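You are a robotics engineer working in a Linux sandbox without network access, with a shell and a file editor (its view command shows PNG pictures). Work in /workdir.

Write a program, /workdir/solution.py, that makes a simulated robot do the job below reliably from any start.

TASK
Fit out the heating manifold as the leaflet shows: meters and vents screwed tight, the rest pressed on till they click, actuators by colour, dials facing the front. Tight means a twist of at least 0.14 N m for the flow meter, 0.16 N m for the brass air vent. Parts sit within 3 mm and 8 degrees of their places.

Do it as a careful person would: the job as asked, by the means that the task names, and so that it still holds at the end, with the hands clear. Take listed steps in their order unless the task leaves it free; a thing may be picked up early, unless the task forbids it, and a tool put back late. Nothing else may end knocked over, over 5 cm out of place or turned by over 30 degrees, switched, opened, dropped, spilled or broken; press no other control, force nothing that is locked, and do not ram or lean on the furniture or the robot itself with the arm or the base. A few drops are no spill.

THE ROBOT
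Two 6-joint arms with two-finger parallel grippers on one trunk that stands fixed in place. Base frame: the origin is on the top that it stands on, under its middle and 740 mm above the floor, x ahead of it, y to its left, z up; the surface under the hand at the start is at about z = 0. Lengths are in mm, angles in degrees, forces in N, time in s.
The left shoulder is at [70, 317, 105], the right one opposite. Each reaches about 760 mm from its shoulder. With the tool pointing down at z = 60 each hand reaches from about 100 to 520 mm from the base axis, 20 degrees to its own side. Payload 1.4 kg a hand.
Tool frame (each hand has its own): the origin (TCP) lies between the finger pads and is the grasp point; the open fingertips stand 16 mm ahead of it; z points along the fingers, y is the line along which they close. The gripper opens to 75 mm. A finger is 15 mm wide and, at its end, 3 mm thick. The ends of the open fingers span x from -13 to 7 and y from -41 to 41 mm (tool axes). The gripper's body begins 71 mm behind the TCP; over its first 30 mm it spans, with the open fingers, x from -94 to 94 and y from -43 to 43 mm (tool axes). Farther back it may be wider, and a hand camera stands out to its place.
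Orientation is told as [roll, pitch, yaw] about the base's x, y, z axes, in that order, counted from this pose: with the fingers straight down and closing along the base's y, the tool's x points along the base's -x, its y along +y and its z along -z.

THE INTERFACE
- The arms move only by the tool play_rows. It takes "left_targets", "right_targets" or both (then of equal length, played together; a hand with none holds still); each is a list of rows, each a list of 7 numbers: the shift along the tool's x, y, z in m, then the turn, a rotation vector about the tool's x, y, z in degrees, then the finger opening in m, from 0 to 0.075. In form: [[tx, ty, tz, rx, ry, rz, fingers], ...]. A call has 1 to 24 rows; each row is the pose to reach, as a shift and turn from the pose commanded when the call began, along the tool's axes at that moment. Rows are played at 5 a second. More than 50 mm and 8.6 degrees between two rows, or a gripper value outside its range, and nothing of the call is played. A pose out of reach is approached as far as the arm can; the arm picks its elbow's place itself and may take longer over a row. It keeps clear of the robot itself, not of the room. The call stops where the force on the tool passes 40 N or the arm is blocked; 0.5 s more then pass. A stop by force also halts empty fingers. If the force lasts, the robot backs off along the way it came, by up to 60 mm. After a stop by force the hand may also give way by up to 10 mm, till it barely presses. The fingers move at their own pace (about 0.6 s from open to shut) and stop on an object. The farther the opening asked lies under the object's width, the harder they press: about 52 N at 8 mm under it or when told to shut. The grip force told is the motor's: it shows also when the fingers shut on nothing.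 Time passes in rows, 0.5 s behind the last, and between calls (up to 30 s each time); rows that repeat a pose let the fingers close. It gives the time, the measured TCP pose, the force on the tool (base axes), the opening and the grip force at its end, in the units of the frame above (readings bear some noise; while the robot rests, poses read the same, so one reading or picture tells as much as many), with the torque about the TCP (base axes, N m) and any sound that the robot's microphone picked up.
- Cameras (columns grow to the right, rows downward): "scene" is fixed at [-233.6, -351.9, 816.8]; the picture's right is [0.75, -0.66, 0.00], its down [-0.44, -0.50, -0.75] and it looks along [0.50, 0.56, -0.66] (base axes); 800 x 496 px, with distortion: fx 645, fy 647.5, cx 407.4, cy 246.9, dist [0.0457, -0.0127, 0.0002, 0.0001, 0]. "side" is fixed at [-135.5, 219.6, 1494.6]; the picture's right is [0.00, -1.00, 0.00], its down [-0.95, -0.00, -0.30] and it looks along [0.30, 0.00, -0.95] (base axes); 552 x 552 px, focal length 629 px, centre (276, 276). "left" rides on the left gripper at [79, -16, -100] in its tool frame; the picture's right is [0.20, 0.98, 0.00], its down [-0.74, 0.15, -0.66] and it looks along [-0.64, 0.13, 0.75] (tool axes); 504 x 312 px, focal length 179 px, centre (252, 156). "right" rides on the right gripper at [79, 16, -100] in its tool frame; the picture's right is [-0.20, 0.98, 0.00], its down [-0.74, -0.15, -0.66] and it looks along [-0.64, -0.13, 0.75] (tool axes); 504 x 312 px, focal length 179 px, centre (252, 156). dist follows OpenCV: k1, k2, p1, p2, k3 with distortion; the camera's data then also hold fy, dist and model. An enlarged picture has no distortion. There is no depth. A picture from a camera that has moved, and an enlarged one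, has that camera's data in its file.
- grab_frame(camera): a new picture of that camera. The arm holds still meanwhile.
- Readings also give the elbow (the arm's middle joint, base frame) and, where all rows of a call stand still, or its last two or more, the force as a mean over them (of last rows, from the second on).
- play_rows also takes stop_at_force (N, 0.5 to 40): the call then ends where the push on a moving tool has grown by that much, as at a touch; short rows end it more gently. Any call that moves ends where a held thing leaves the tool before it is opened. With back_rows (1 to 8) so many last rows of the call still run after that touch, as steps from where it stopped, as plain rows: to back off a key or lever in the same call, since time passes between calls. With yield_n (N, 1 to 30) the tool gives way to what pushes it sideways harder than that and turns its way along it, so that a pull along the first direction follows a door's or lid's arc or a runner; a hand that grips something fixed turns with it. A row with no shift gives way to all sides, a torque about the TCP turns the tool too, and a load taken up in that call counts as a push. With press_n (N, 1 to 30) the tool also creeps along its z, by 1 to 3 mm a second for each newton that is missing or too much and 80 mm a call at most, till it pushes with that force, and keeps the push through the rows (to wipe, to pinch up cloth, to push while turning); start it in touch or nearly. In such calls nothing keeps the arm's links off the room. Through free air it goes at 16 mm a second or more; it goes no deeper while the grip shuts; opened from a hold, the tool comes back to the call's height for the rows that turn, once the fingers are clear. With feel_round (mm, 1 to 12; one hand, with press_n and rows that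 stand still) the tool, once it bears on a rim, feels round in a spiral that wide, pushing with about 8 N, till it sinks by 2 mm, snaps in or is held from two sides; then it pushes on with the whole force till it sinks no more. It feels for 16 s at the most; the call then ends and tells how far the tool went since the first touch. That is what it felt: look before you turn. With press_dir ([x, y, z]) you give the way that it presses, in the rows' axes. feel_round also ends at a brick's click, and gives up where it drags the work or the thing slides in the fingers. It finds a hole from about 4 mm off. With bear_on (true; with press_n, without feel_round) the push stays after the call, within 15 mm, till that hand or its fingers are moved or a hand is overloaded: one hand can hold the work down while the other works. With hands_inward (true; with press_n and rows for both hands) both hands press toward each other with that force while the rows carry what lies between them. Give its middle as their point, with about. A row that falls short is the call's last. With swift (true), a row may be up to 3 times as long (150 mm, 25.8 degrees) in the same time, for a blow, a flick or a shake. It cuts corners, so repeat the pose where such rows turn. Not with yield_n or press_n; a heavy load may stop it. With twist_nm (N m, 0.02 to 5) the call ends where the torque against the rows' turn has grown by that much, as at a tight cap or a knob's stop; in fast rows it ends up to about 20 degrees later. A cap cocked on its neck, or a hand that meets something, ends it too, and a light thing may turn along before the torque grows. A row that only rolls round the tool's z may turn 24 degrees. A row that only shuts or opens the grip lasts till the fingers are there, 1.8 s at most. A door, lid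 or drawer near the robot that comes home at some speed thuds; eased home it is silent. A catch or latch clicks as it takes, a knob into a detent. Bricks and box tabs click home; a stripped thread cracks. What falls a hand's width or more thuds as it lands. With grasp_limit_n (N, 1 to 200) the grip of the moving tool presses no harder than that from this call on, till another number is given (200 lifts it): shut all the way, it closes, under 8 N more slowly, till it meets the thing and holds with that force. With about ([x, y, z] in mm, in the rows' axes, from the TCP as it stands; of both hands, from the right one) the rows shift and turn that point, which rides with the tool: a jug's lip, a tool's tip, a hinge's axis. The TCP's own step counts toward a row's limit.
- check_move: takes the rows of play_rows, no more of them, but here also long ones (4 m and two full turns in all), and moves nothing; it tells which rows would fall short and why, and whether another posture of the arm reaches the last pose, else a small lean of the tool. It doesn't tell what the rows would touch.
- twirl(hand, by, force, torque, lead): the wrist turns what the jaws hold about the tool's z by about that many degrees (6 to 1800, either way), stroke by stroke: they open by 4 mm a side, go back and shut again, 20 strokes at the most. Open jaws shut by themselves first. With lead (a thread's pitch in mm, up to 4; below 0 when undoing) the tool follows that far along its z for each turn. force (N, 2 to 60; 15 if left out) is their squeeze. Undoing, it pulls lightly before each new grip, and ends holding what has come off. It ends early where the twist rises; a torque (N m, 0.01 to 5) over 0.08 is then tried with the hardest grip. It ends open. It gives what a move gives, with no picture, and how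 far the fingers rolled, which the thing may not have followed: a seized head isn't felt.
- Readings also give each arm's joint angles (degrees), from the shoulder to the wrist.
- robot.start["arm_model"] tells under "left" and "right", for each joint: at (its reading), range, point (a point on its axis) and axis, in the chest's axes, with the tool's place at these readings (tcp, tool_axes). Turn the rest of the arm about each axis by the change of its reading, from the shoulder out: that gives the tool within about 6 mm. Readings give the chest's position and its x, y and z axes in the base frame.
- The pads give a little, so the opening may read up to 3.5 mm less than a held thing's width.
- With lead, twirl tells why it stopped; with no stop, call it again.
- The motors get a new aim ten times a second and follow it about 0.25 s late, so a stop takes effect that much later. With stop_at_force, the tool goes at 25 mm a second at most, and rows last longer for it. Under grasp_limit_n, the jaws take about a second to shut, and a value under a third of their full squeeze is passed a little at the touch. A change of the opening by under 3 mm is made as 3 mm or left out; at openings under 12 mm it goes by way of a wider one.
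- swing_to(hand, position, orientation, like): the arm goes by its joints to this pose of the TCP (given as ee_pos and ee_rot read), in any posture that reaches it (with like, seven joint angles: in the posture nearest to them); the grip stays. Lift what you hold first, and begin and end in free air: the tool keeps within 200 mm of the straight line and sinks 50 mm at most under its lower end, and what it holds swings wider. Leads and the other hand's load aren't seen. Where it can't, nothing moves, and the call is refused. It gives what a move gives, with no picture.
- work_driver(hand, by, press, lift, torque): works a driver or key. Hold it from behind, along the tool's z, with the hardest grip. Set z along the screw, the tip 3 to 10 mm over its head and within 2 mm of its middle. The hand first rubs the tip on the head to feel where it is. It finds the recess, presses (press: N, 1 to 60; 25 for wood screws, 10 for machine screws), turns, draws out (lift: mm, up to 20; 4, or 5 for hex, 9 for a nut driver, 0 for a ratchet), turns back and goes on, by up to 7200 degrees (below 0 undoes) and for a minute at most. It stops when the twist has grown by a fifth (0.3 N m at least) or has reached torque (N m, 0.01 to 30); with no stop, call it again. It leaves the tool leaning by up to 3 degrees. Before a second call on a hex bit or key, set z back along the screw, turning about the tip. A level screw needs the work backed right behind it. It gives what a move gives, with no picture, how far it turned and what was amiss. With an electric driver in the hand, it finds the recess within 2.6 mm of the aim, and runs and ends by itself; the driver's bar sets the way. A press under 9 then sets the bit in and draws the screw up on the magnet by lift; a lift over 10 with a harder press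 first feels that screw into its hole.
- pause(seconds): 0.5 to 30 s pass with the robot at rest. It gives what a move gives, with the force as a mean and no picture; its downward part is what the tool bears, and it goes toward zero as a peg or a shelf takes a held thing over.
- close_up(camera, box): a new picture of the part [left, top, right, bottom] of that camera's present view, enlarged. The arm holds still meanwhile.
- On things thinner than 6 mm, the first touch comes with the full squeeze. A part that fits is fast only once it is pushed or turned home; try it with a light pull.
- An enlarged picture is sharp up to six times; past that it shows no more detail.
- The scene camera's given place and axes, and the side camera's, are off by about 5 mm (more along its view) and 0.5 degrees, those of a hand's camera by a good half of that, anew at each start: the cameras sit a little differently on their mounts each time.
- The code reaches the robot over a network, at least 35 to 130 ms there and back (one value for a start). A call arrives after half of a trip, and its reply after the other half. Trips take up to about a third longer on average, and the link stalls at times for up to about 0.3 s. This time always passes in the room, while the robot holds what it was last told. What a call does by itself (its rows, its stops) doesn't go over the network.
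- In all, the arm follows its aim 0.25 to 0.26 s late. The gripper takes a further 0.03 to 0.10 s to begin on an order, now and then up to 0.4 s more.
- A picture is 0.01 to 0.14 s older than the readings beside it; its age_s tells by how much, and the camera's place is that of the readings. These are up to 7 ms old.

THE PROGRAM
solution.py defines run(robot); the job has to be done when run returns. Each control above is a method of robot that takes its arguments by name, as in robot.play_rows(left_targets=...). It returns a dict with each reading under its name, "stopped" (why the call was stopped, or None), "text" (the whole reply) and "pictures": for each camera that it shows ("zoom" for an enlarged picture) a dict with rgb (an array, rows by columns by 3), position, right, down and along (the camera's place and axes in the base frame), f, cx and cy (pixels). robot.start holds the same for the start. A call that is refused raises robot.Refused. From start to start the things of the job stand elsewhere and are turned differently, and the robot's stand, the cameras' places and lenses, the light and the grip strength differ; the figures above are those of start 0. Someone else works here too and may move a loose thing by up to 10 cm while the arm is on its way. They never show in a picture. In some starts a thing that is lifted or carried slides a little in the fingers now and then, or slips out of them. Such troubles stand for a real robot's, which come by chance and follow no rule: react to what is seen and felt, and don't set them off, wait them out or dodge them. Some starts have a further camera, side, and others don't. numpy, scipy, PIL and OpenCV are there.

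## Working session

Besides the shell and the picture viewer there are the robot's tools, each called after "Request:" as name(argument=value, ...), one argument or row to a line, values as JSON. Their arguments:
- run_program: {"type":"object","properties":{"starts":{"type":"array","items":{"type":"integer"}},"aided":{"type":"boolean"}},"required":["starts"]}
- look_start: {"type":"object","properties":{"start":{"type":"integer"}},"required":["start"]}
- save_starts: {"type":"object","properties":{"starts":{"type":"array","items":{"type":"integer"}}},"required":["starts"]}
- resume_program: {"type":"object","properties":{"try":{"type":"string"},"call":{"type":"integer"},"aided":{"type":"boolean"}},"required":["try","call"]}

Start 0 reads:
time: 0.0
left_ee_pos: [160.5, 537.1, 153.3]
left_ee_rot: [-0.8, 0.0, 0.6]
left_ft_force: [-1.1, -0.3, 0.2]
left_wrist_torque: [-0.01, -0.01, 0.01]
left_width: 75.0
left_grasp_force: 0.1
left_joint angles: [-58.9, 2.1, 0.0, 96.0, 82.5, 89.6, -58.3]
left_elbow: [75.2, 325.8, 368.9]
right_ee_pos: [396.9, -296.0, 119.3]
right_ee_rot: [0.3, 1.9, -0.3]
right_ft_force: [0.4, 1.0, 0.1]
right_wrist_torque: [0.01, 0.01, -0.02]
right_width: 75.0
right_grasp_force: 0.0
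right_joint angles: [0.4, 26.4, 0.0, 73.7, 81.9, 89.7, 0.7]
right_elbow: [197.2, -299.1, 342.0]
chest position: [-0.2, -0.1, 105.0]
chest axes: [[1.0, 0.0, 0.0], [0.0, 1.0, 0.0], [0.0, 0.0, 1.0]]
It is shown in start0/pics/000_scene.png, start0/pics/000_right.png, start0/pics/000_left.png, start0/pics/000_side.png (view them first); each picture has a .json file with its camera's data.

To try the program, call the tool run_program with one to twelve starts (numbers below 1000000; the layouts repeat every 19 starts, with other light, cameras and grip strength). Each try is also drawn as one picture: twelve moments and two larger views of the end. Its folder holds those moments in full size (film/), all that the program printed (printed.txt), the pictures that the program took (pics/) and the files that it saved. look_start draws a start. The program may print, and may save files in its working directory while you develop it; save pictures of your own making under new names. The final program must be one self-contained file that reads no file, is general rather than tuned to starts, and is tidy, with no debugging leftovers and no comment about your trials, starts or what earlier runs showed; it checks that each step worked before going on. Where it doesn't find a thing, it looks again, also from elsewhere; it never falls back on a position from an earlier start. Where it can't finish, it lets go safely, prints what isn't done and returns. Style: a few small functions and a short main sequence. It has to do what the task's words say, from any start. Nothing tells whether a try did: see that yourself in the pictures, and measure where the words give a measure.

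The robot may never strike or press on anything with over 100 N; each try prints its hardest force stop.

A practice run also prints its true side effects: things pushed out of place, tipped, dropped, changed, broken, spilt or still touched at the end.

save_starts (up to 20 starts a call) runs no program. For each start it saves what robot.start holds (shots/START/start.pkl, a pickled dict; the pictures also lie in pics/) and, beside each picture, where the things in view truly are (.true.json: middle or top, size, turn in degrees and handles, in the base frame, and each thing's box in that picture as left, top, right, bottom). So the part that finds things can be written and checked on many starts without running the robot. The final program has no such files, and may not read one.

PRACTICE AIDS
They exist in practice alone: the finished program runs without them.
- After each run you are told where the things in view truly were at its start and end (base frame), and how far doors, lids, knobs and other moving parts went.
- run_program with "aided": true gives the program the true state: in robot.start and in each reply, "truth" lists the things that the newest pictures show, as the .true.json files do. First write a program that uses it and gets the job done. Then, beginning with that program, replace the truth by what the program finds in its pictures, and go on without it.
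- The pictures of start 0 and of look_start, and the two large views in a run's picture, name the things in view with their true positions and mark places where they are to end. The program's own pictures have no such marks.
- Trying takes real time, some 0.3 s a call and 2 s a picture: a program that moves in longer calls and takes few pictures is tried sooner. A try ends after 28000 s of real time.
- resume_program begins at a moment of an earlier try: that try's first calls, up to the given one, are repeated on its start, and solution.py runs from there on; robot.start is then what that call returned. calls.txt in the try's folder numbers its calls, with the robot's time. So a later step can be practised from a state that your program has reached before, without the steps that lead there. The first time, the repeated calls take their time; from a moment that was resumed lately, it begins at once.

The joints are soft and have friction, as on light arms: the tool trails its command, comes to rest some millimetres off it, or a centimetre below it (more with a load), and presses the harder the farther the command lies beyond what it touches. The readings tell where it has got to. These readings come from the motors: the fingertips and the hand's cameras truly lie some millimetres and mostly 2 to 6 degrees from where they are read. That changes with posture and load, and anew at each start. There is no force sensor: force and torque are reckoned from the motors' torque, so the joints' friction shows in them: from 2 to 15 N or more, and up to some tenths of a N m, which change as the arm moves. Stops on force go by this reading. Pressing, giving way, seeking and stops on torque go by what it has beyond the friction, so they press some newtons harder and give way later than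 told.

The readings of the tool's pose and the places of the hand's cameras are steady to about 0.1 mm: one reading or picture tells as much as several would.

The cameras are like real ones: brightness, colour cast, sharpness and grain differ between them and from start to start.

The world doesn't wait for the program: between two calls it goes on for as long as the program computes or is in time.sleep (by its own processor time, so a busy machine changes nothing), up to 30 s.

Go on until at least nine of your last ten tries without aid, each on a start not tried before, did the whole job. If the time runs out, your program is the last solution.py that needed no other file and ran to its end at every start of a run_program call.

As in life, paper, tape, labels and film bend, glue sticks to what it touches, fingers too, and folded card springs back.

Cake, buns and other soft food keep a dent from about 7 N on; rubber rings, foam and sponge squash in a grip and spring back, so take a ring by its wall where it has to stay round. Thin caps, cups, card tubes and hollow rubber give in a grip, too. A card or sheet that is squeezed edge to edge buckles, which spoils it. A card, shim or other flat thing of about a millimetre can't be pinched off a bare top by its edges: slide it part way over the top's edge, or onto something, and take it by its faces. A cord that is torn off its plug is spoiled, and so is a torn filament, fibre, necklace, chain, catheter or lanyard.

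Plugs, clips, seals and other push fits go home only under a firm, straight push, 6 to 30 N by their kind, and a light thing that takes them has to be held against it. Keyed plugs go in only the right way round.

```bash
cd /workdir; ls -laR . | head -50; cat start0/pics/*.json; nproc; free -g; python3 -c "import cv2, scipy, numpy; print(cv2.__version__, scipy.__version__, numpy.__version__)"
```

```text
.:
total 16
drwxr-xr-x  4 agent agent 4096 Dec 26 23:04 .
drwxr-xr-x 22 root  root  4096 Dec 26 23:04 ..
drwxr-xr-x  2 agent agent 4096 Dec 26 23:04 pics
drwxr-xr-x  3 agent agent 4096 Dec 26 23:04 start0

./pics:
total 8
drwxr-xr-x 2 agent agent 4096 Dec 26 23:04 .
drwxr-xr-x 4 agent agent 4096 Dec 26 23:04 ..

./start0:
total 12
drwxr-xr-x 3 agent agent 4096 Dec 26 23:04 .
drwxr-xr-x 4 agent agent 4096 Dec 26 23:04 ..
drwxr-xr-x 2 agent agent 4096 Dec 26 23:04 pics

./start0/pics:
total 1432
drwxr-xr-x 2 agent agent   4096 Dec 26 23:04 .
drwxr-xr-x 3 agent agent   4096 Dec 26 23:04 ..
-rw-r--r-- 1 agent agent    195 Jan  1  1970 000_left.json
-rw-r--r-- 1 agent agent 217210 Jan  1  1970 000_left.png
-rw-r--r-- 1 agent agent    198 Jan  1  1970 000_right.json
-rw-r--r-- 1 agent agent 206588 Jan  1  1970 000_right.png
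-rw-r--r-- 1 agent agent    274 Jan  1  1970 000_scene.json
-rw-r--r-- 1 agent agent 549734 Jan  1  1970 000_scene.png
-rw-r--r-- 1 agent agent    187 Jan  1  1970 000_side.json
-rw-r--r-- 1 agent agent 454985 Jan  1  1970 000_side.png
{"position": [81.5, 520.9, 252.7], "right": [-0.2125, 0.9771, -0.0126], "down": [0.7369, 0.1688, 0.6546], "along": [0.6416, 0.1298, -0.7559], "f": 178.8, "cx": 252.0, "cy": 156.0, "age_s": 0.021}{"position": [321.4, -279.1, 223.0], "right": [0.2091, 0.9779, -0.0017], "down": [0.7593, -0.1613, 0.6305], "along": [0.6163, -0.1331, -0.7761], "f": 178.8, "cx": 252.0, "cy": 156.0, "age_s": 0.042}{"position": [-233.6, -351.9, 816.8], "right": [0.7509, -0.6604, 0.0], "down": [-0.4359, -0.4956, -0.7512], "along": [0.4961, 0.5641, -0.6601], "f": 645.0, "cx": 407.4, "cy": 246.9, "fy": 647.5, "dist": [0.0457, -0.0127, 0.0002, 0.0001, 0], "model": "radial", "age_s": 0.04}{"position": [-135.5, 219.6, 1494.6], "right": [0.0042, -1.0, 0.0], "down": [-0.9539, -0.004, -0.3], "along": [0.3, 0.0013, -0.9539], "f": 629.0, "cx": 276.0, "cy": 276.0, "age_s": 0.024}2
               total        used        free      shared  buff/cache   available
Mem:               3           0           3           0           0           3
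Swap:              0           0           0
4.12.0 1.16.1 2.3.5
```

View /workdir/start0/pics/000_scene.png

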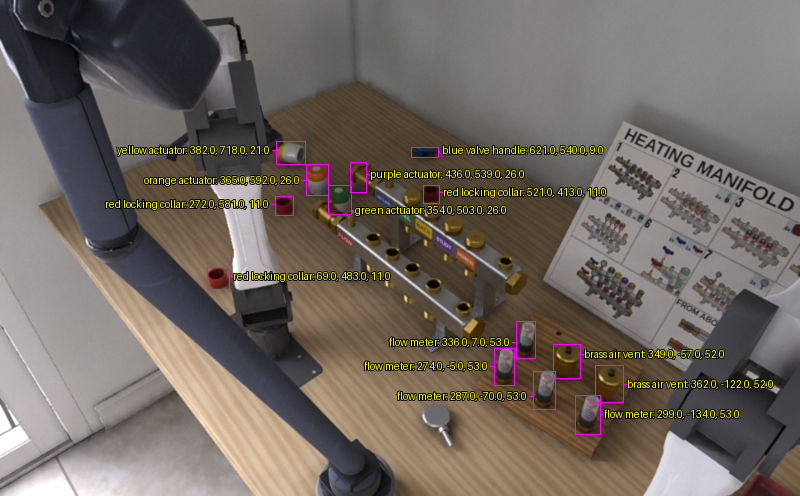

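View /workdir/start0/pics/000_right.png

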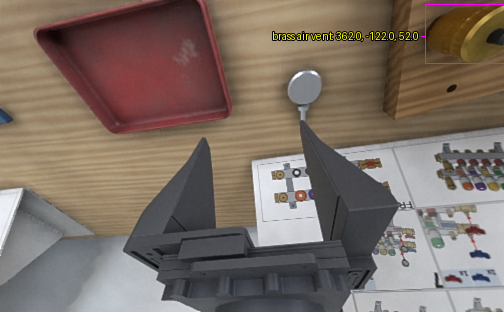

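View /workdir/start0/pics/000_left.png

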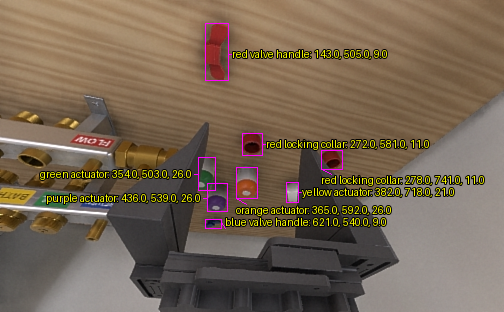

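View /workdir/start0/pics/000_side.png

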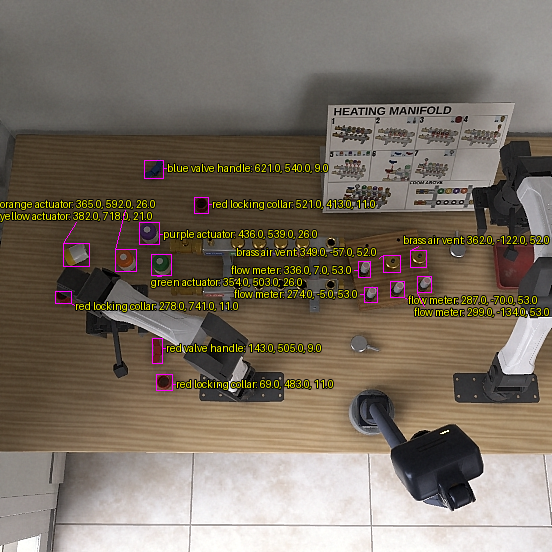

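Request:
save_starts(
  starts=[0,1,2,3,4,5,6,7,8,9,10,11,12,13,14,15,16,17,18],
)

```text
shots/0: start.pkl, pics/000_scene.true.json, pics/000_right.true.json, pics/000_left.true.json, pics/000_side.true.json
shots/1: start.pkl, pics/000_scene.true.json, pics/000_right.true.json, pics/000_left.true.json, pics/000_side.true.json
shots/2: start.pkl, pics/000_scene.true.json, pics/000_right.true.json, pics/000_left.true.json, pics/000_side.true.json
shots/3: start.pkl, pics/000_scene.true.json, pics/000_right.true.json, pics/000_left.true.json, pics/000_side.true.json
shots/4: start.pkl, pics/000_scene.true.json, pics/000_right.true.json, pics/000_left.true.json, pics/000_side.true.json
shots/5: start.pkl, pics/000_scene.true.json, pics/000_right.true.json, pics/000_left.true.json, pics/000_side.true.json
shots/6: start.pkl, pics/000_scene.true.json, pics/000_right.true.json, pics/000_left.true.json, pics/000_side.true.json
shots/7: start.pkl, pics/000_scene.true.json, pics/000_right.true.json, pics/000_left.true.json, pics/000_side.true.json
shots/8: start.pkl, pics/000_scene.true.json, pics/000_right.true.json, pics/000_left.true.json, pics/000_side.true.json
shots/9: start.pkl, pics/000_scene.true.json, pics/000_right.true.json, pics/000_left.true.json, pics/000_side.true.json
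shots/10: start.pkl, pics/000_scene.true.json, pics/000_right.true.json, pics/000_left.true.json, pics/000_side.true.json
shots/11: start.pkl, pics/000_scene.true.json, pics/000_right.true.json, pics/000_left.true.json, pics/000_side.true.json
shots/12: start.pkl, pics/000_scene.true.json, pics/000_right.true.json, pics/000_left.true.json, pics/000_side.true.json
shots/13: start.pkl, pics/000_scene.true.json, pics/000_right.true.json, pics/000_left.true.json, pics/000_side.true.json
shots/14: start.pkl, pics/000_scene.true.json, pics/000_right.true.json, pics/000_left.true.json, pics/000_side.true.json
shots/15: start.pkl, pics/000_scene.true.json, pics/000_right.true.json, pics/000_left.true.json, pics/000_side.true.json
shots/16: start.pkl, pics/000_scene.true.json, pics/000_right.true.json, pics/000_left.true.json, pics/000_side.true.json
shots/17: start.pkl, pics/000_scene.true.json, pics/000_right.true.json, pics/000_left.true.json, pics/000_side.true.json
shots/18: start.pkl, pics/000_scene.true.json, pics/000_right.true.json, pics/000_left.true.json, pics/000_side.true.json
```

```bash
cd /workdir; cat > solution.py <<'EOF'
from PIL import Image
def run(robot):
    print({k:(v if k!='pictures' else list(v)) for k,v in robot.start.items()})
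    r=robot.close_up(camera="scene", box=[530,110,800,380]); print(r['text'])
    r=robot.close_up(camera="scene", box=[560,140,700,260])
    r=robot.close_up(camera="scene", box=[660,160,800,280])
    r=robot.close_up(camera="scene", box=[540,230,680,350])
    r=robot.close_up(camera="scene", box=[300,150,550,360])
    r=robot.close_up(camera="side", box=[315,95,525,220])
    r=robot.close_up(camera="side", box=[325,110,425,180])
    r=robot.close_up(camera="side", box=[410,110,510,180])
    r=robot.close_up(camera="side", box=[320,150,420,220])
    r=robot.close_up(camera="side", box=[400,150,500,220])
    r=robot.close_up(camera="side", box=[160,215,360,325])
    print(r['pictures']['zoom'].keys(), r['pictures']['zoom']['rgb'].shape)
EOF
```

```text
(no output)
```

Request:
run_program(
  starts=[0],
  aided=true,
)

```text
start 0: the program ran to its end; ended at 1 s after 11 calls; force stops 0; side effects: none; picture: runs/002_start0/film.png
truly, at the start (base frame, mm): flow meter middle [274.0, -5.0, 53.0], turned -79.0 degrees; flow meter middle [287.0, -70.0, 53.0], turned -79.0 degrees; flow meter middle [299.0, -134.0, 53.0], turned -79.0 degrees; flow meter middle [336.0, 7.0, 53.0], turned -79.0 degrees; red locking collar middle [272.0, 581.0, 11.0], turned 39.0 degrees; red locking collar middle [69.0, 483.0, 11.0], turned -146.0 degrees; red locking collar middle [278.0, 741.0, 11.0], turned 90.0 degrees; red locking collar middle [521.0, 413.0, 11.0], turned 2.0 degrees; brass air vent middle [349.0, -57.0, 52.0], turned -79.0 degrees; brass air vent middle [362.0, -122.0, 52.0], turned -79.0 degrees; green actuator middle [354.0, 503.0, 26.0], turned -101.0 degrees; yellow actuator middle [382.0, 718.0, 21.0], turned 117.0 degrees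; purple actuator middle [436.0, 539.0, 26.0], turned -75.0 degrees; orange actuator middle [365.0, 592.0, 26.0], turned -108.0 degrees; red valve handle middle [143.0, 505.0, 9.0], turned -176.0 degrees; blue valve handle middle [621.0, 540.0, 9.0], turned 140.0 degrees
truly, at the end (base frame, mm): flow meter middle [274.0, -5.0, 53.0], turned -79.0 degrees; flow meter middle [287.0, -70.0, 53.0], turned -79.0 degrees; flow meter middle [299.0, -134.0, 53.0], turned -79.0 degrees; flow meter middle [336.0, 7.0, 53.0], turned -79.0 degrees; red locking collar middle [272.0, 581.0, 11.0], turned 39.0 degrees; red locking collar middle [69.0, 483.0, 11.0], turned -146.0 degrees; red locking collar middle [278.0, 741.0, 11.0], turned 90.0 degrees; red locking collar middle [521.0, 413.0, 11.0], turned 2.0 degrees; brass air vent middle [349.0, -57.0, 52.0], turned -79.0 degrees; brass air vent middle [362.0, -122.0, 52.0], turned -79.0 degrees; green actuator middle [354.0, 503.0, 26.0], turned -101.0 degrees; yellow actuator middle [382.0, 718.0, 21.0], turned 117.0 degrees; purple actuator middle [436.0, 539.0, 26.0], turned -75.0 degrees; orange actuator middle [365.0, 592.0, 26.0], turned -108.0 degrees; red valve handle middle [143.0, 505.0, 9.0], turned -176.0 degrees; blue valve handle middle [621.0, 540.0, 9.0], turned 140.0 degrees
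 -79.0, 'tilt': 0, 'foot_top_z': [19.0, 84.0]}, {'name': 'green actuator', 'centre': [354.0, 503.0, 26.0], 'size': [42.0, 42.0, 52.0], 'yaw': -101.0, 'tilt': 0, 'foot_top_z': [0.0, 52.0]}, {'name': 'yellow actuator', 'centre': [382.0, 718.0, 21.0], 'size': [42.0, 42.0, 52.0], 'yaw': 117.0, 'tilt': 90, 'foot_top_z': [0.0, 42.0]}, {'name': 'purple actuator', 'centre': [436.0, 539.0, 26.0], 'size': [42.0, 42.0, 52.0], 'yaw': -75.0, 'tilt': 0, 'foot_top_z': [0.0, 52.0]}, {'name': 'orange actuator', 'centre': [365.0, 592.0, 26.0], 'size': [42.0, 42.0, 52.0], 'yaw': -108.0, 'tilt': 0, 'foot_top_z': [0.0, 52.0]}, {'name': 'red valve handle', 'centre': [143.0, 505.0, 9.0], 'size': [60.0, 18.0, 23.0], 'yaw': -176.0, 'tilt': 90, 'foot_top_z': [0.0, 18.0]}, {'name': 'blue valve handle', 'centre': [621.0, 540.0, 9.0], 'size': [60.0, 18.0, 23.0], 'yaw': 140.0, 'tilt': 90, 'foot_top_z': [0.0, 18.0]}], 'pictures': ['scene', 'right', 'left', 'side'], 'arm_model': {'left': {'at': [-58.93, 2.13, 0.0, 95.99, 82.54, 89.61, -58.34], 'range': [[-148.0, 173.0], [-88.0, 118.0], [0.0, 0.0], [2.0, 175.0], [-88.0, 88.0], [2.0, 178.0], [-118.0, 118.0]], 'point': [[60.0, 300.0, -40.9], [70.3, 317.1, 0.0], [70.3, 317.1, 0.0], [75.4, 325.5, 263.9], [205.0, 540.5, 288.7], [224.9, 573.6, 214.2], [204.5, 539.3, 179.4]], 'axis': [[0.0, 0.0, -1.0], [-0.8565, 0.5162, 0.0], [0.0, 0.0, 0.0], [-0.8565, 0.5162, 0.0], [-0.8565, 0.5162, 0.0], [0.5161, 0.8564, -0.0115], [0.0, 0.0134, 0.9999]], 'slides': [False, False, False, False, False, False, False], 'tcp': [160.5, 537.1, 48.4], 'tool_axes': [[-0.9999, -0.0103, 0.0002], [-0.0103, 0.9999, -0.0134], [0.0, -0.0134, -0.9999]]}, 'right': {'at': [0.41, 26.36, 0.0, 73.68, 81.9, 89.69, 0.72], 'range': [[-148.0, 173.0], [-88.0, 118.0], [0.0, 0.0], [2.0, 175.0], [-88.0,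 88.0], [2.0, 178.0], [-118.0, 118.0]], 'point': [[60.0, -300.0, -40.9], [80.0, -299.8, 0.0], [80.0, -299.8, 0.0], [197.2, -299.0, 236.6], [448.9, -297.2, 252.9], [485.9, -296.9, 177.6], [445.2, -297.0, 143.7]], 'axis': [[0.0, 0.0, 1.0], [-0.0072, 1.0, 0.0], [0.0, 0.0, 0.0], [-0.0072, 1.0, 0.0], [-0.0072, 1.0, 0.0], [-0.9994, -0.0072, 0.034], [-0.034, 0.0052, -0.9994]], 'slides': [False, False, False, False, False, False, False], 'tcp': [396.8, -296.1, 14.2], 'tool_axes': [[-0.9994, 0.0054, 0.034], [0.0056, 1.0, 0.0051], [-0.034, 0.0052, -0.9994]]}}}
1.86 times; it has an f, cx and cy of its own
dict_keys(['position', 'right', 'down', 'along', 'f', 'cx', 'cy', 'age_s', 'rgb']) (552, 552, 3)
```

```bash
cd /workdir; ls -R runs | head -60; cat runs/002_start0/printed.txt | head -c 6000; cat shots/0/pics/000_side.true.json
```

```text
runs:
002_start0

runs/002_start0:
calls.txt
film
film.png
pics
printed.txt
solution.py

runs/002_start0/film:
00_0s.png
01_0s.png
02_0s.png
03_0s.png
04_0s.png
05_0s.png
06_1s.png
07_1s.png
08_1s.png
09_1s.png
10_1s.png
11_1s.png

runs/002_start0/pics:
000_left.json
000_left.png
000_right.json
000_right.png
000_scene.json
000_scene.png
000_side.json
000_side.png
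001_zoom.json
001_zoom.png
002_zoom.json
002_zoom.png
003_zoom.json
003_zoom.png
004_zoom.json
004_zoom.png
005_zoom.json
005_zoom.png
006_zoom.json
006_zoom.png
007_zoom.json
007_zoom.png
008_zoom.json
008_zoom.png
009_zoom.json
009_zoom.png
010_zoom.json
010_zoom.png
011_zoom.json
011_zoom.png
{'stopped': None, 'text': 'time: 0.0\nleft_ee_pos: [160.5, 537.1, 153.3]\nleft_ee_rot: [-0.8, 0.0, 0.6]\nleft_ft_force: [-1.1, -0.3, 0.2]\nleft_wrist_torque: [-0.01, -0.01, 0.01]\nleft_width: 75.0\nleft_grasp_force: 0.1\nleft_joint angles: [-58.9, 2.1, 0.0, 96.0, 82.5, 89.6, -58.3]\nleft_elbow: [75.2, 325.8, 368.9]\nright_ee_pos: [396.9, -296.0, 119.3]\nright_ee_rot: [0.3, 1.9, -0.3]\nright_ft_force: [0.4, 1.0, 0.1]\nright_wrist_torque: [0.01, 0.01, -0.02]\nright_width: 75.0\nright_grasp_force: 0.0\nright_joint angles: [0.4, 26.4, 0.0, 73.7, 81.9, 89.7, 0.7]\nright_elbow: [197.2, -299.1, 342.0]\nchest position: [-0.2, -0.1, 105.0]\nchest axes: [[1.0, 0.0, 0.0], [0.0, 1.0, 0.0], [0.0, 0.0, 1.0]]', 'time': 0.0, 'left_ee_pos': [160.5, 537.1, 153.3], 'left_ee_rot': [-0.8, 0.0, 0.6], 'left_ft_force': [-1.1, -0.3, 0.2], 'left_wrist_torque': [-0.01, -0.01, 0.01], 'left_width': 75.0, 'left_grasp_force': 0.1, 'left_joint angles': [-58.9, 2.1, 0.0, 96.0, 82.5, 89.6, -58.3], 'left_elbow': [75.2, 325.8, 368.9], 'right_ee_pos': [396.9, -296.0, 119.3], 'right_ee_rot': [0.3, 1.9, -0.3], 'right_ft_force': [0.4, 1.0, 0.1], 'right_wrist_torque': [0.01, 0.01, -0.02], 'right_width': 75.0, 'right_grasp_force': 0.0, 'right_joint angles': [0.4, 26.4, 0.0, 73.7, 81.9, 89.7, 0.7], 'right_elbow': [197.2, -299.1, 342.0], 'chest position': [-0.2, -0.1, 105.0], 'chest axes': [[1.0, 0.0, 0.0], [0.0, 1.0, 0.0], [0.0, 0.0, 1.0]], 'truth': [{'name': 'flow meter', 'centre': [274.0, -5.0, 53.0], 'size': [25.0, 25.0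, 70.0], 'yaw': -79.0, 'tilt': 0, 'foot_top_z': [18.0, 88.0]}, {'name': 'flow meter', 'centre': [287.0, -70.0, 53.0], 'size': [25.0, 25.0, 70.0], 'yaw': -79.0, 'tilt': 0, 'foot_top_z': [18.0, 88.0]}, {'name': 'flow meter', 'centre': [299.0, -134.0, 53.0], 'size': [25.0, 25.0, 70.0], 'yaw': -79.0, 'tilt': 0, 'foot_top_z': [18.0, 88.0]}, {'name': 'flow meter', 'centre': [336.0, 7.0, 53.0], 'size': [25.0, 25.0, 70.0], 'yaw': -79.0, 'tilt': 0, 'foot_top_z': [18.0, 88.0]}, {'name': 'red locking collar', 'centre': [272.0, 581.0, 11.0], 'size': [33.0, 33.0, 22.0], 'yaw': 39.0, 'tilt': 0, 'foot_top_z': [0.0, 22.0]}, {'name': 'red locking collar', 'centre': [69.0, 483.0, 11.0], 'size': [33.0, 33.0, 22.0], 'yaw': -146.0, 'tilt': 0, 'foot_top_z': [0.0, 22.0]}, {'name': 'red locking collar', 'centre': [278.0, 741.0, 11.0], 'size': [33.0, 33.0, 22.0], 'yaw': 90.0, 'tilt': 0, 'foot_top_z': [0.0, 22.0]}, {'name': 'red locking collar', 'centre': [521.0, 413.0, 11.0], 'size': [33.0, 33.0, 22.0], 'yaw': 2.0, 'tilt': 0, 'foot_top_z': [0.0, 22.0]}, {'name': 'brass air vent', 'centre': [349.0, -57.0, 52.0], 'size': [34.0, 34.0, 65.0], 'yaw': -79.0, 'tilt': 0, 'foot_top_z': [19.0, 84.0]}, {'name': 'brass air vent', 'centre': [362.0, -122.0, 52.0], 'size': [34.0, 34.0, 65.0], 'yaw': -79.0, 'tilt': 0, 'foot_top_z': [19.0, 84.0]}, {'name': 'green actuator', 'centre': [354.0, 503.0, 26.0], 'size': [42.0, 42.0, 52.0], 'yaw': -101.0, 'tilt': 0, 'foot_top_z': [0.0, 52.0]}, {'name': 'yellow actuator', 'centre': [382.0, 718.0, 21.0], 'size': [42.0, 42.0, 52.0], 'yaw': 117.0, 'tilt': 90, 'foot_top_z': [0.0, 42.0]}, {'name': 'purple actuator', 'centre': [436.0, 539.0, 26.0], 'size': [42.0, 42.0, 52.0], 'yaw': -75.0, 'tilt': 0, 'foot_top_z': [0.0, 52.0]}, {'name': 'orange actuator', 'centre': [365.0, 592.0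, 26.0], 'size': [42.0, 42.0, 52.0], 'yaw': -108.0, 'tilt': 0, 'foot_top_z': [0.0, 52.0]}, {'name': 'red valve handle', 'centre': [143.0, 505.0, 9.0], 'size': [60.0, 18.0, 23.0], 'yaw': -176.0, 'tilt': 90, 'foot_top_z': [0.0, 18.0]}, {'name': 'blue valve handle', 'centre': [621.0, 540.0, 9.0], 'size': [60.0, 18.0, 23.0], 'yaw': 140.0, 'tilt': 90, 'foot_top_z': [0.0, 18.0]}], 'pictures': ['scene', 'right', 'left', 'side'], 'arm_model': {'left': {'at': [-58.93, 2.13, 0.0, 95.99, 82.54, 89.61, -58.34], 'range': [[-148.0, 173.0], [-88.0, 118.0], [0.0, 0.0], [2.0, 175.0], [-88.0, 88.0], [2.0, 178.0], [-118.0, 118.0]], 'point': [[60.0, 300.0, -40.9], [70.3, 317.1, 0.0], [70.3, 317.1, 0.0], [75.4, 325.5, 263.9], [205.0, 540.5, 288.7], [224.9, 573.6, 214.2], [204.5, 539.3, 179.4]], 'axis': [[0.0, 0.0, -1.0], [-0.8565, 0.5162, 0.0], [0.0, 0.0, 0.0], [-0.8565, 0.5162, 0.0], [-0.8565, 0.5162, 0.0], [0.5161, 0.8564, -0.0115], [0.0, 0.0134, 0.9999]], 'slides': [False, False, False, False, False, False, False], 'tcp': [160.5, 537.1, 48.4], 'tool_axes': [[-0.9999, -0.0103, 0.0002], [-0.0103, 0.9999, -0.0134], [0.0, -0.0134, -0.9999]]}, 'right': {'at': [0.41, 26.36, 0.0, 73.68, 81.9, 89.69, 0.72], 'range': [[-148.0, 173.0], [-88.0, 118.0], [0.0, 0.0], [2.0, 175.0], [-88.0, 88.0], [2.0, 178.0], [-118.0, 118.0]], 'point': [[60.0, -300.0, -40.9], [80.0, -299.8, 0.0], [80.0, -299.8, 0.0], [197.2, -299.0, 236.6], [448.9, -297.2, 252.9], [485.9, -296.9, 177.6], [445.2, -297.0, 143.7]], 'axis': [[0.0, 0.0, 1.0], [-0.0072, 1.0, 0.0], [0.0, 0.0, 0.0], [-0.0072, 1.0, 0.0], [-0.0072, 1.0, 0.0], [-0.9994, -0.0072, 0.034], [-0.034, 0.0052, -0.9994]], 'slides': [False, False, False, False, False, False, False], 'tcp': [396.8, -296.1, 14.2], 'tool_axes': [[-0.9994, 0.0054, 0.034], [0.0056, 1.0, 0.0051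], [-0.034, 0.0052, -0.9994]]}}}
1.86 times; it has an f, cx and cy of its own
dict_keys(['position', 'right', 'down', 'along', 'f', 'cx', 'cy', 'age_s', 'rgb']) (552, 552, 3)
{"time_s": 0.0, "things": [{"name": "flow meter", "centre": [274.0, -5.0, 53.0], "size": [25.0, 25.0, 70.0], "yaw": -79.0, "tilt": 0, "foot_top_z": [18.0, 88.0], "box": [364, 287, 377, 302]}, {"name": "flow meter", "centre": [287.0, -70.0, 53.0], "size": [25.0, 25.0, 70.0], "yaw": -79.0, "tilt": 0, "foot_top_z": [18.0, 88.0], "box": [390, 281, 404, 297]}, {"name": "flow meter", "centre": [299.0, -134.0, 53.0], "size": [25.0, 25.0, 70.0], "yaw": -79.0, "tilt": 0, "foot_top_z": [18.0, 88.0], "box": [417, 276, 431, 292]}, {"name": "flow meter", "centre": [336.0, 7.0, 53.0], "size": [25.0, 25.0, 70.0], "yaw": -79.0, "tilt": 0, "foot_top_z": [18.0, 88.0], "box": [358, 261, 370, 277]}, {"name": "red locking collar", "centre": [272.0, 581.0, 11.0], "size": [33.0, 33.0, 22.0], "yaw": 39.0, "tilt": 0, "foot_top_z": [0.0, 22.0]}, {"name": "red locking collar", "centre": [69.0, 483.0, 11.0], "size": [33.0, 33.0, 22.0], "yaw": -146.0, "tilt": 0, "foot_top_z": [0.0, 22.0], "box": [156, 374, 172, 390]}, {"name": "red locking collar", "centre": [278.0, 741.0, 11.0], "size": [33.0, 33.0, 22.0], "yaw": 90.0, "tilt": 0, "foot_top_z": [0.0, 22.0], "box": [55, 291, 71, 303]}, {"name": "red locking collar", "centre": [521.0, 413.0, 11.0], "size": [33.0, 33.0, 22.0], "yaw": 2.0, "tilt": 0, "foot_top_z": [0.0, 22.0], "box": [194, 197, 208, 213]}, {"name": "brass air vent", "centre": [349.0, -57.0, 52.0], "size": [34.0, 34.0, 65.0], "yaw": -79.0, "tilt": 0, "foot_top_z": [19.0, 84.0], "box": [383, 255, 400, 272]}, {"name": "brass air vent", "centre": [362.0, -122.0, 52.0], "size": [34.0, 34.0, 65.0], "yaw": -79.0, "tilt":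 0, "foot_top_z": [19.0, 84.0], "box": [410, 250, 426, 267]}, {"name": "green actuator", "centre": [354.0, 503.0, 26.0], "size": [42.0, 42.0, 52.0], "yaw": -101.0, "tilt": 0, "foot_top_z": [0.0, 52.0], "box": [151, 254, 171, 275]}, {"name": "yellow actuator", "centre": [382.0, 718.0, 21.0], "size": [42.0, 42.0, 52.0], "yaw": 117.0, "tilt": 90, "foot_top_z": [0.0, 42.0], "box": [63, 243, 89, 266]}, {"name": "purple actuator", "centre": [436.0, 539.0, 26.0], "size": [42.0, 42.0, 52.0], "yaw": -75.0, "tilt": 0, "foot_top_z": [0.0, 52.0], "box": [139, 222, 159, 244]}, {"name": "orange actuator", "centre": [365.0, 592.0, 26.0], "size": [42.0, 42.0, 52.0], "yaw": -108.0, "tilt": 0, "foot_top_z": [0.0, 52.0], "box": [115, 249, 136, 271]}, {"name": "red valve handle", "centre": [143.0, 505.0, 9.0], "size": [60.0, 18.0, 23.0], "yaw": -176.0, "tilt": 90, "foot_top_z": [0.0, 18.0], "box": [152, 338, 162, 363]}, {"name": "blue valve handle", "centre": [621.0, 540.0, 9.0], "size": [60.0, 18.0, 23.0], "yaw": 140.0, "tilt": 90, "foot_top_z": [0.0, 18.0], "box": [144, 160, 163, 178]}]}
```

View /workdir/runs/002_start0/pics/001_zoom.png

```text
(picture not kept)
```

View /workdir/runs/002_start0/pics/006_zoom.png

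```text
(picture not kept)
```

View /workdir/runs/002_start0/pics/005_zoom.png

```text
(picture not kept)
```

View /workdir/runs/002_start0/pics/011_zoom.png

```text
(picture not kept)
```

View /workdir/runs/002_start0/pics/002_zoom.png

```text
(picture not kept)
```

View /workdir/runs/002_start0/pics/004_zoom.png

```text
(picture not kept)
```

View /workdir/runs/002_start0/pics/009_zoom.png

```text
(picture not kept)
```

View /workdir/runs/002_start0/pics/010_zoom.png

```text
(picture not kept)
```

```bash
cd /workdir; mkdir -p tmp; python3 -c "
from PIL import Image
import glob,os
for part,rng in enumerate([range(0,6),range(6,12),range(12,19)]):
    W=Image.new('RGB',(1600,496*((len(rng)+1)//2)))
    for i,s in enumerate(rng):
        W.paste(Image.open(f'shots/{s}/pics/000_scene.png'),((i%2)*800,(i//2)*496))
    W.save(f'tmp/scenes{part}.png')
"; ls shots/1/pics; for i in $(seq 0 18); do ls shots/$i/pics/*side.png; done
```

```text
000_left.json
000_left.png
000_left.true.json
000_right.json
000_right.png
000_right.true.json
000_scene.json
000_scene.png
000_scene.true.json
000_side.json
000_side.png
000_side.true.json
shots/0/pics/000_side.png
shots/1/pics/000_side.png
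shots/2/pics/000_side.png
shots/3/pics/000_side.png
shots/4/pics/000_side.png
shots/5/pics/000_side.png
shots/6/pics/000_side.png
shots/7/pics/000_side.png
shots/8/pics/000_side.png
shots/9/pics/000_side.png
shots/10/pics/000_side.png
shots/11/pics/000_side.png
shots/12/pics/000_side.png
shots/13/pics/000_side.png
shots/14/pics/000_side.png
shots/15/pics/000_side.png
shots/16/pics/000_side.png
shots/17/pics/000_side.png
shots/18/pics/000_side.png
```

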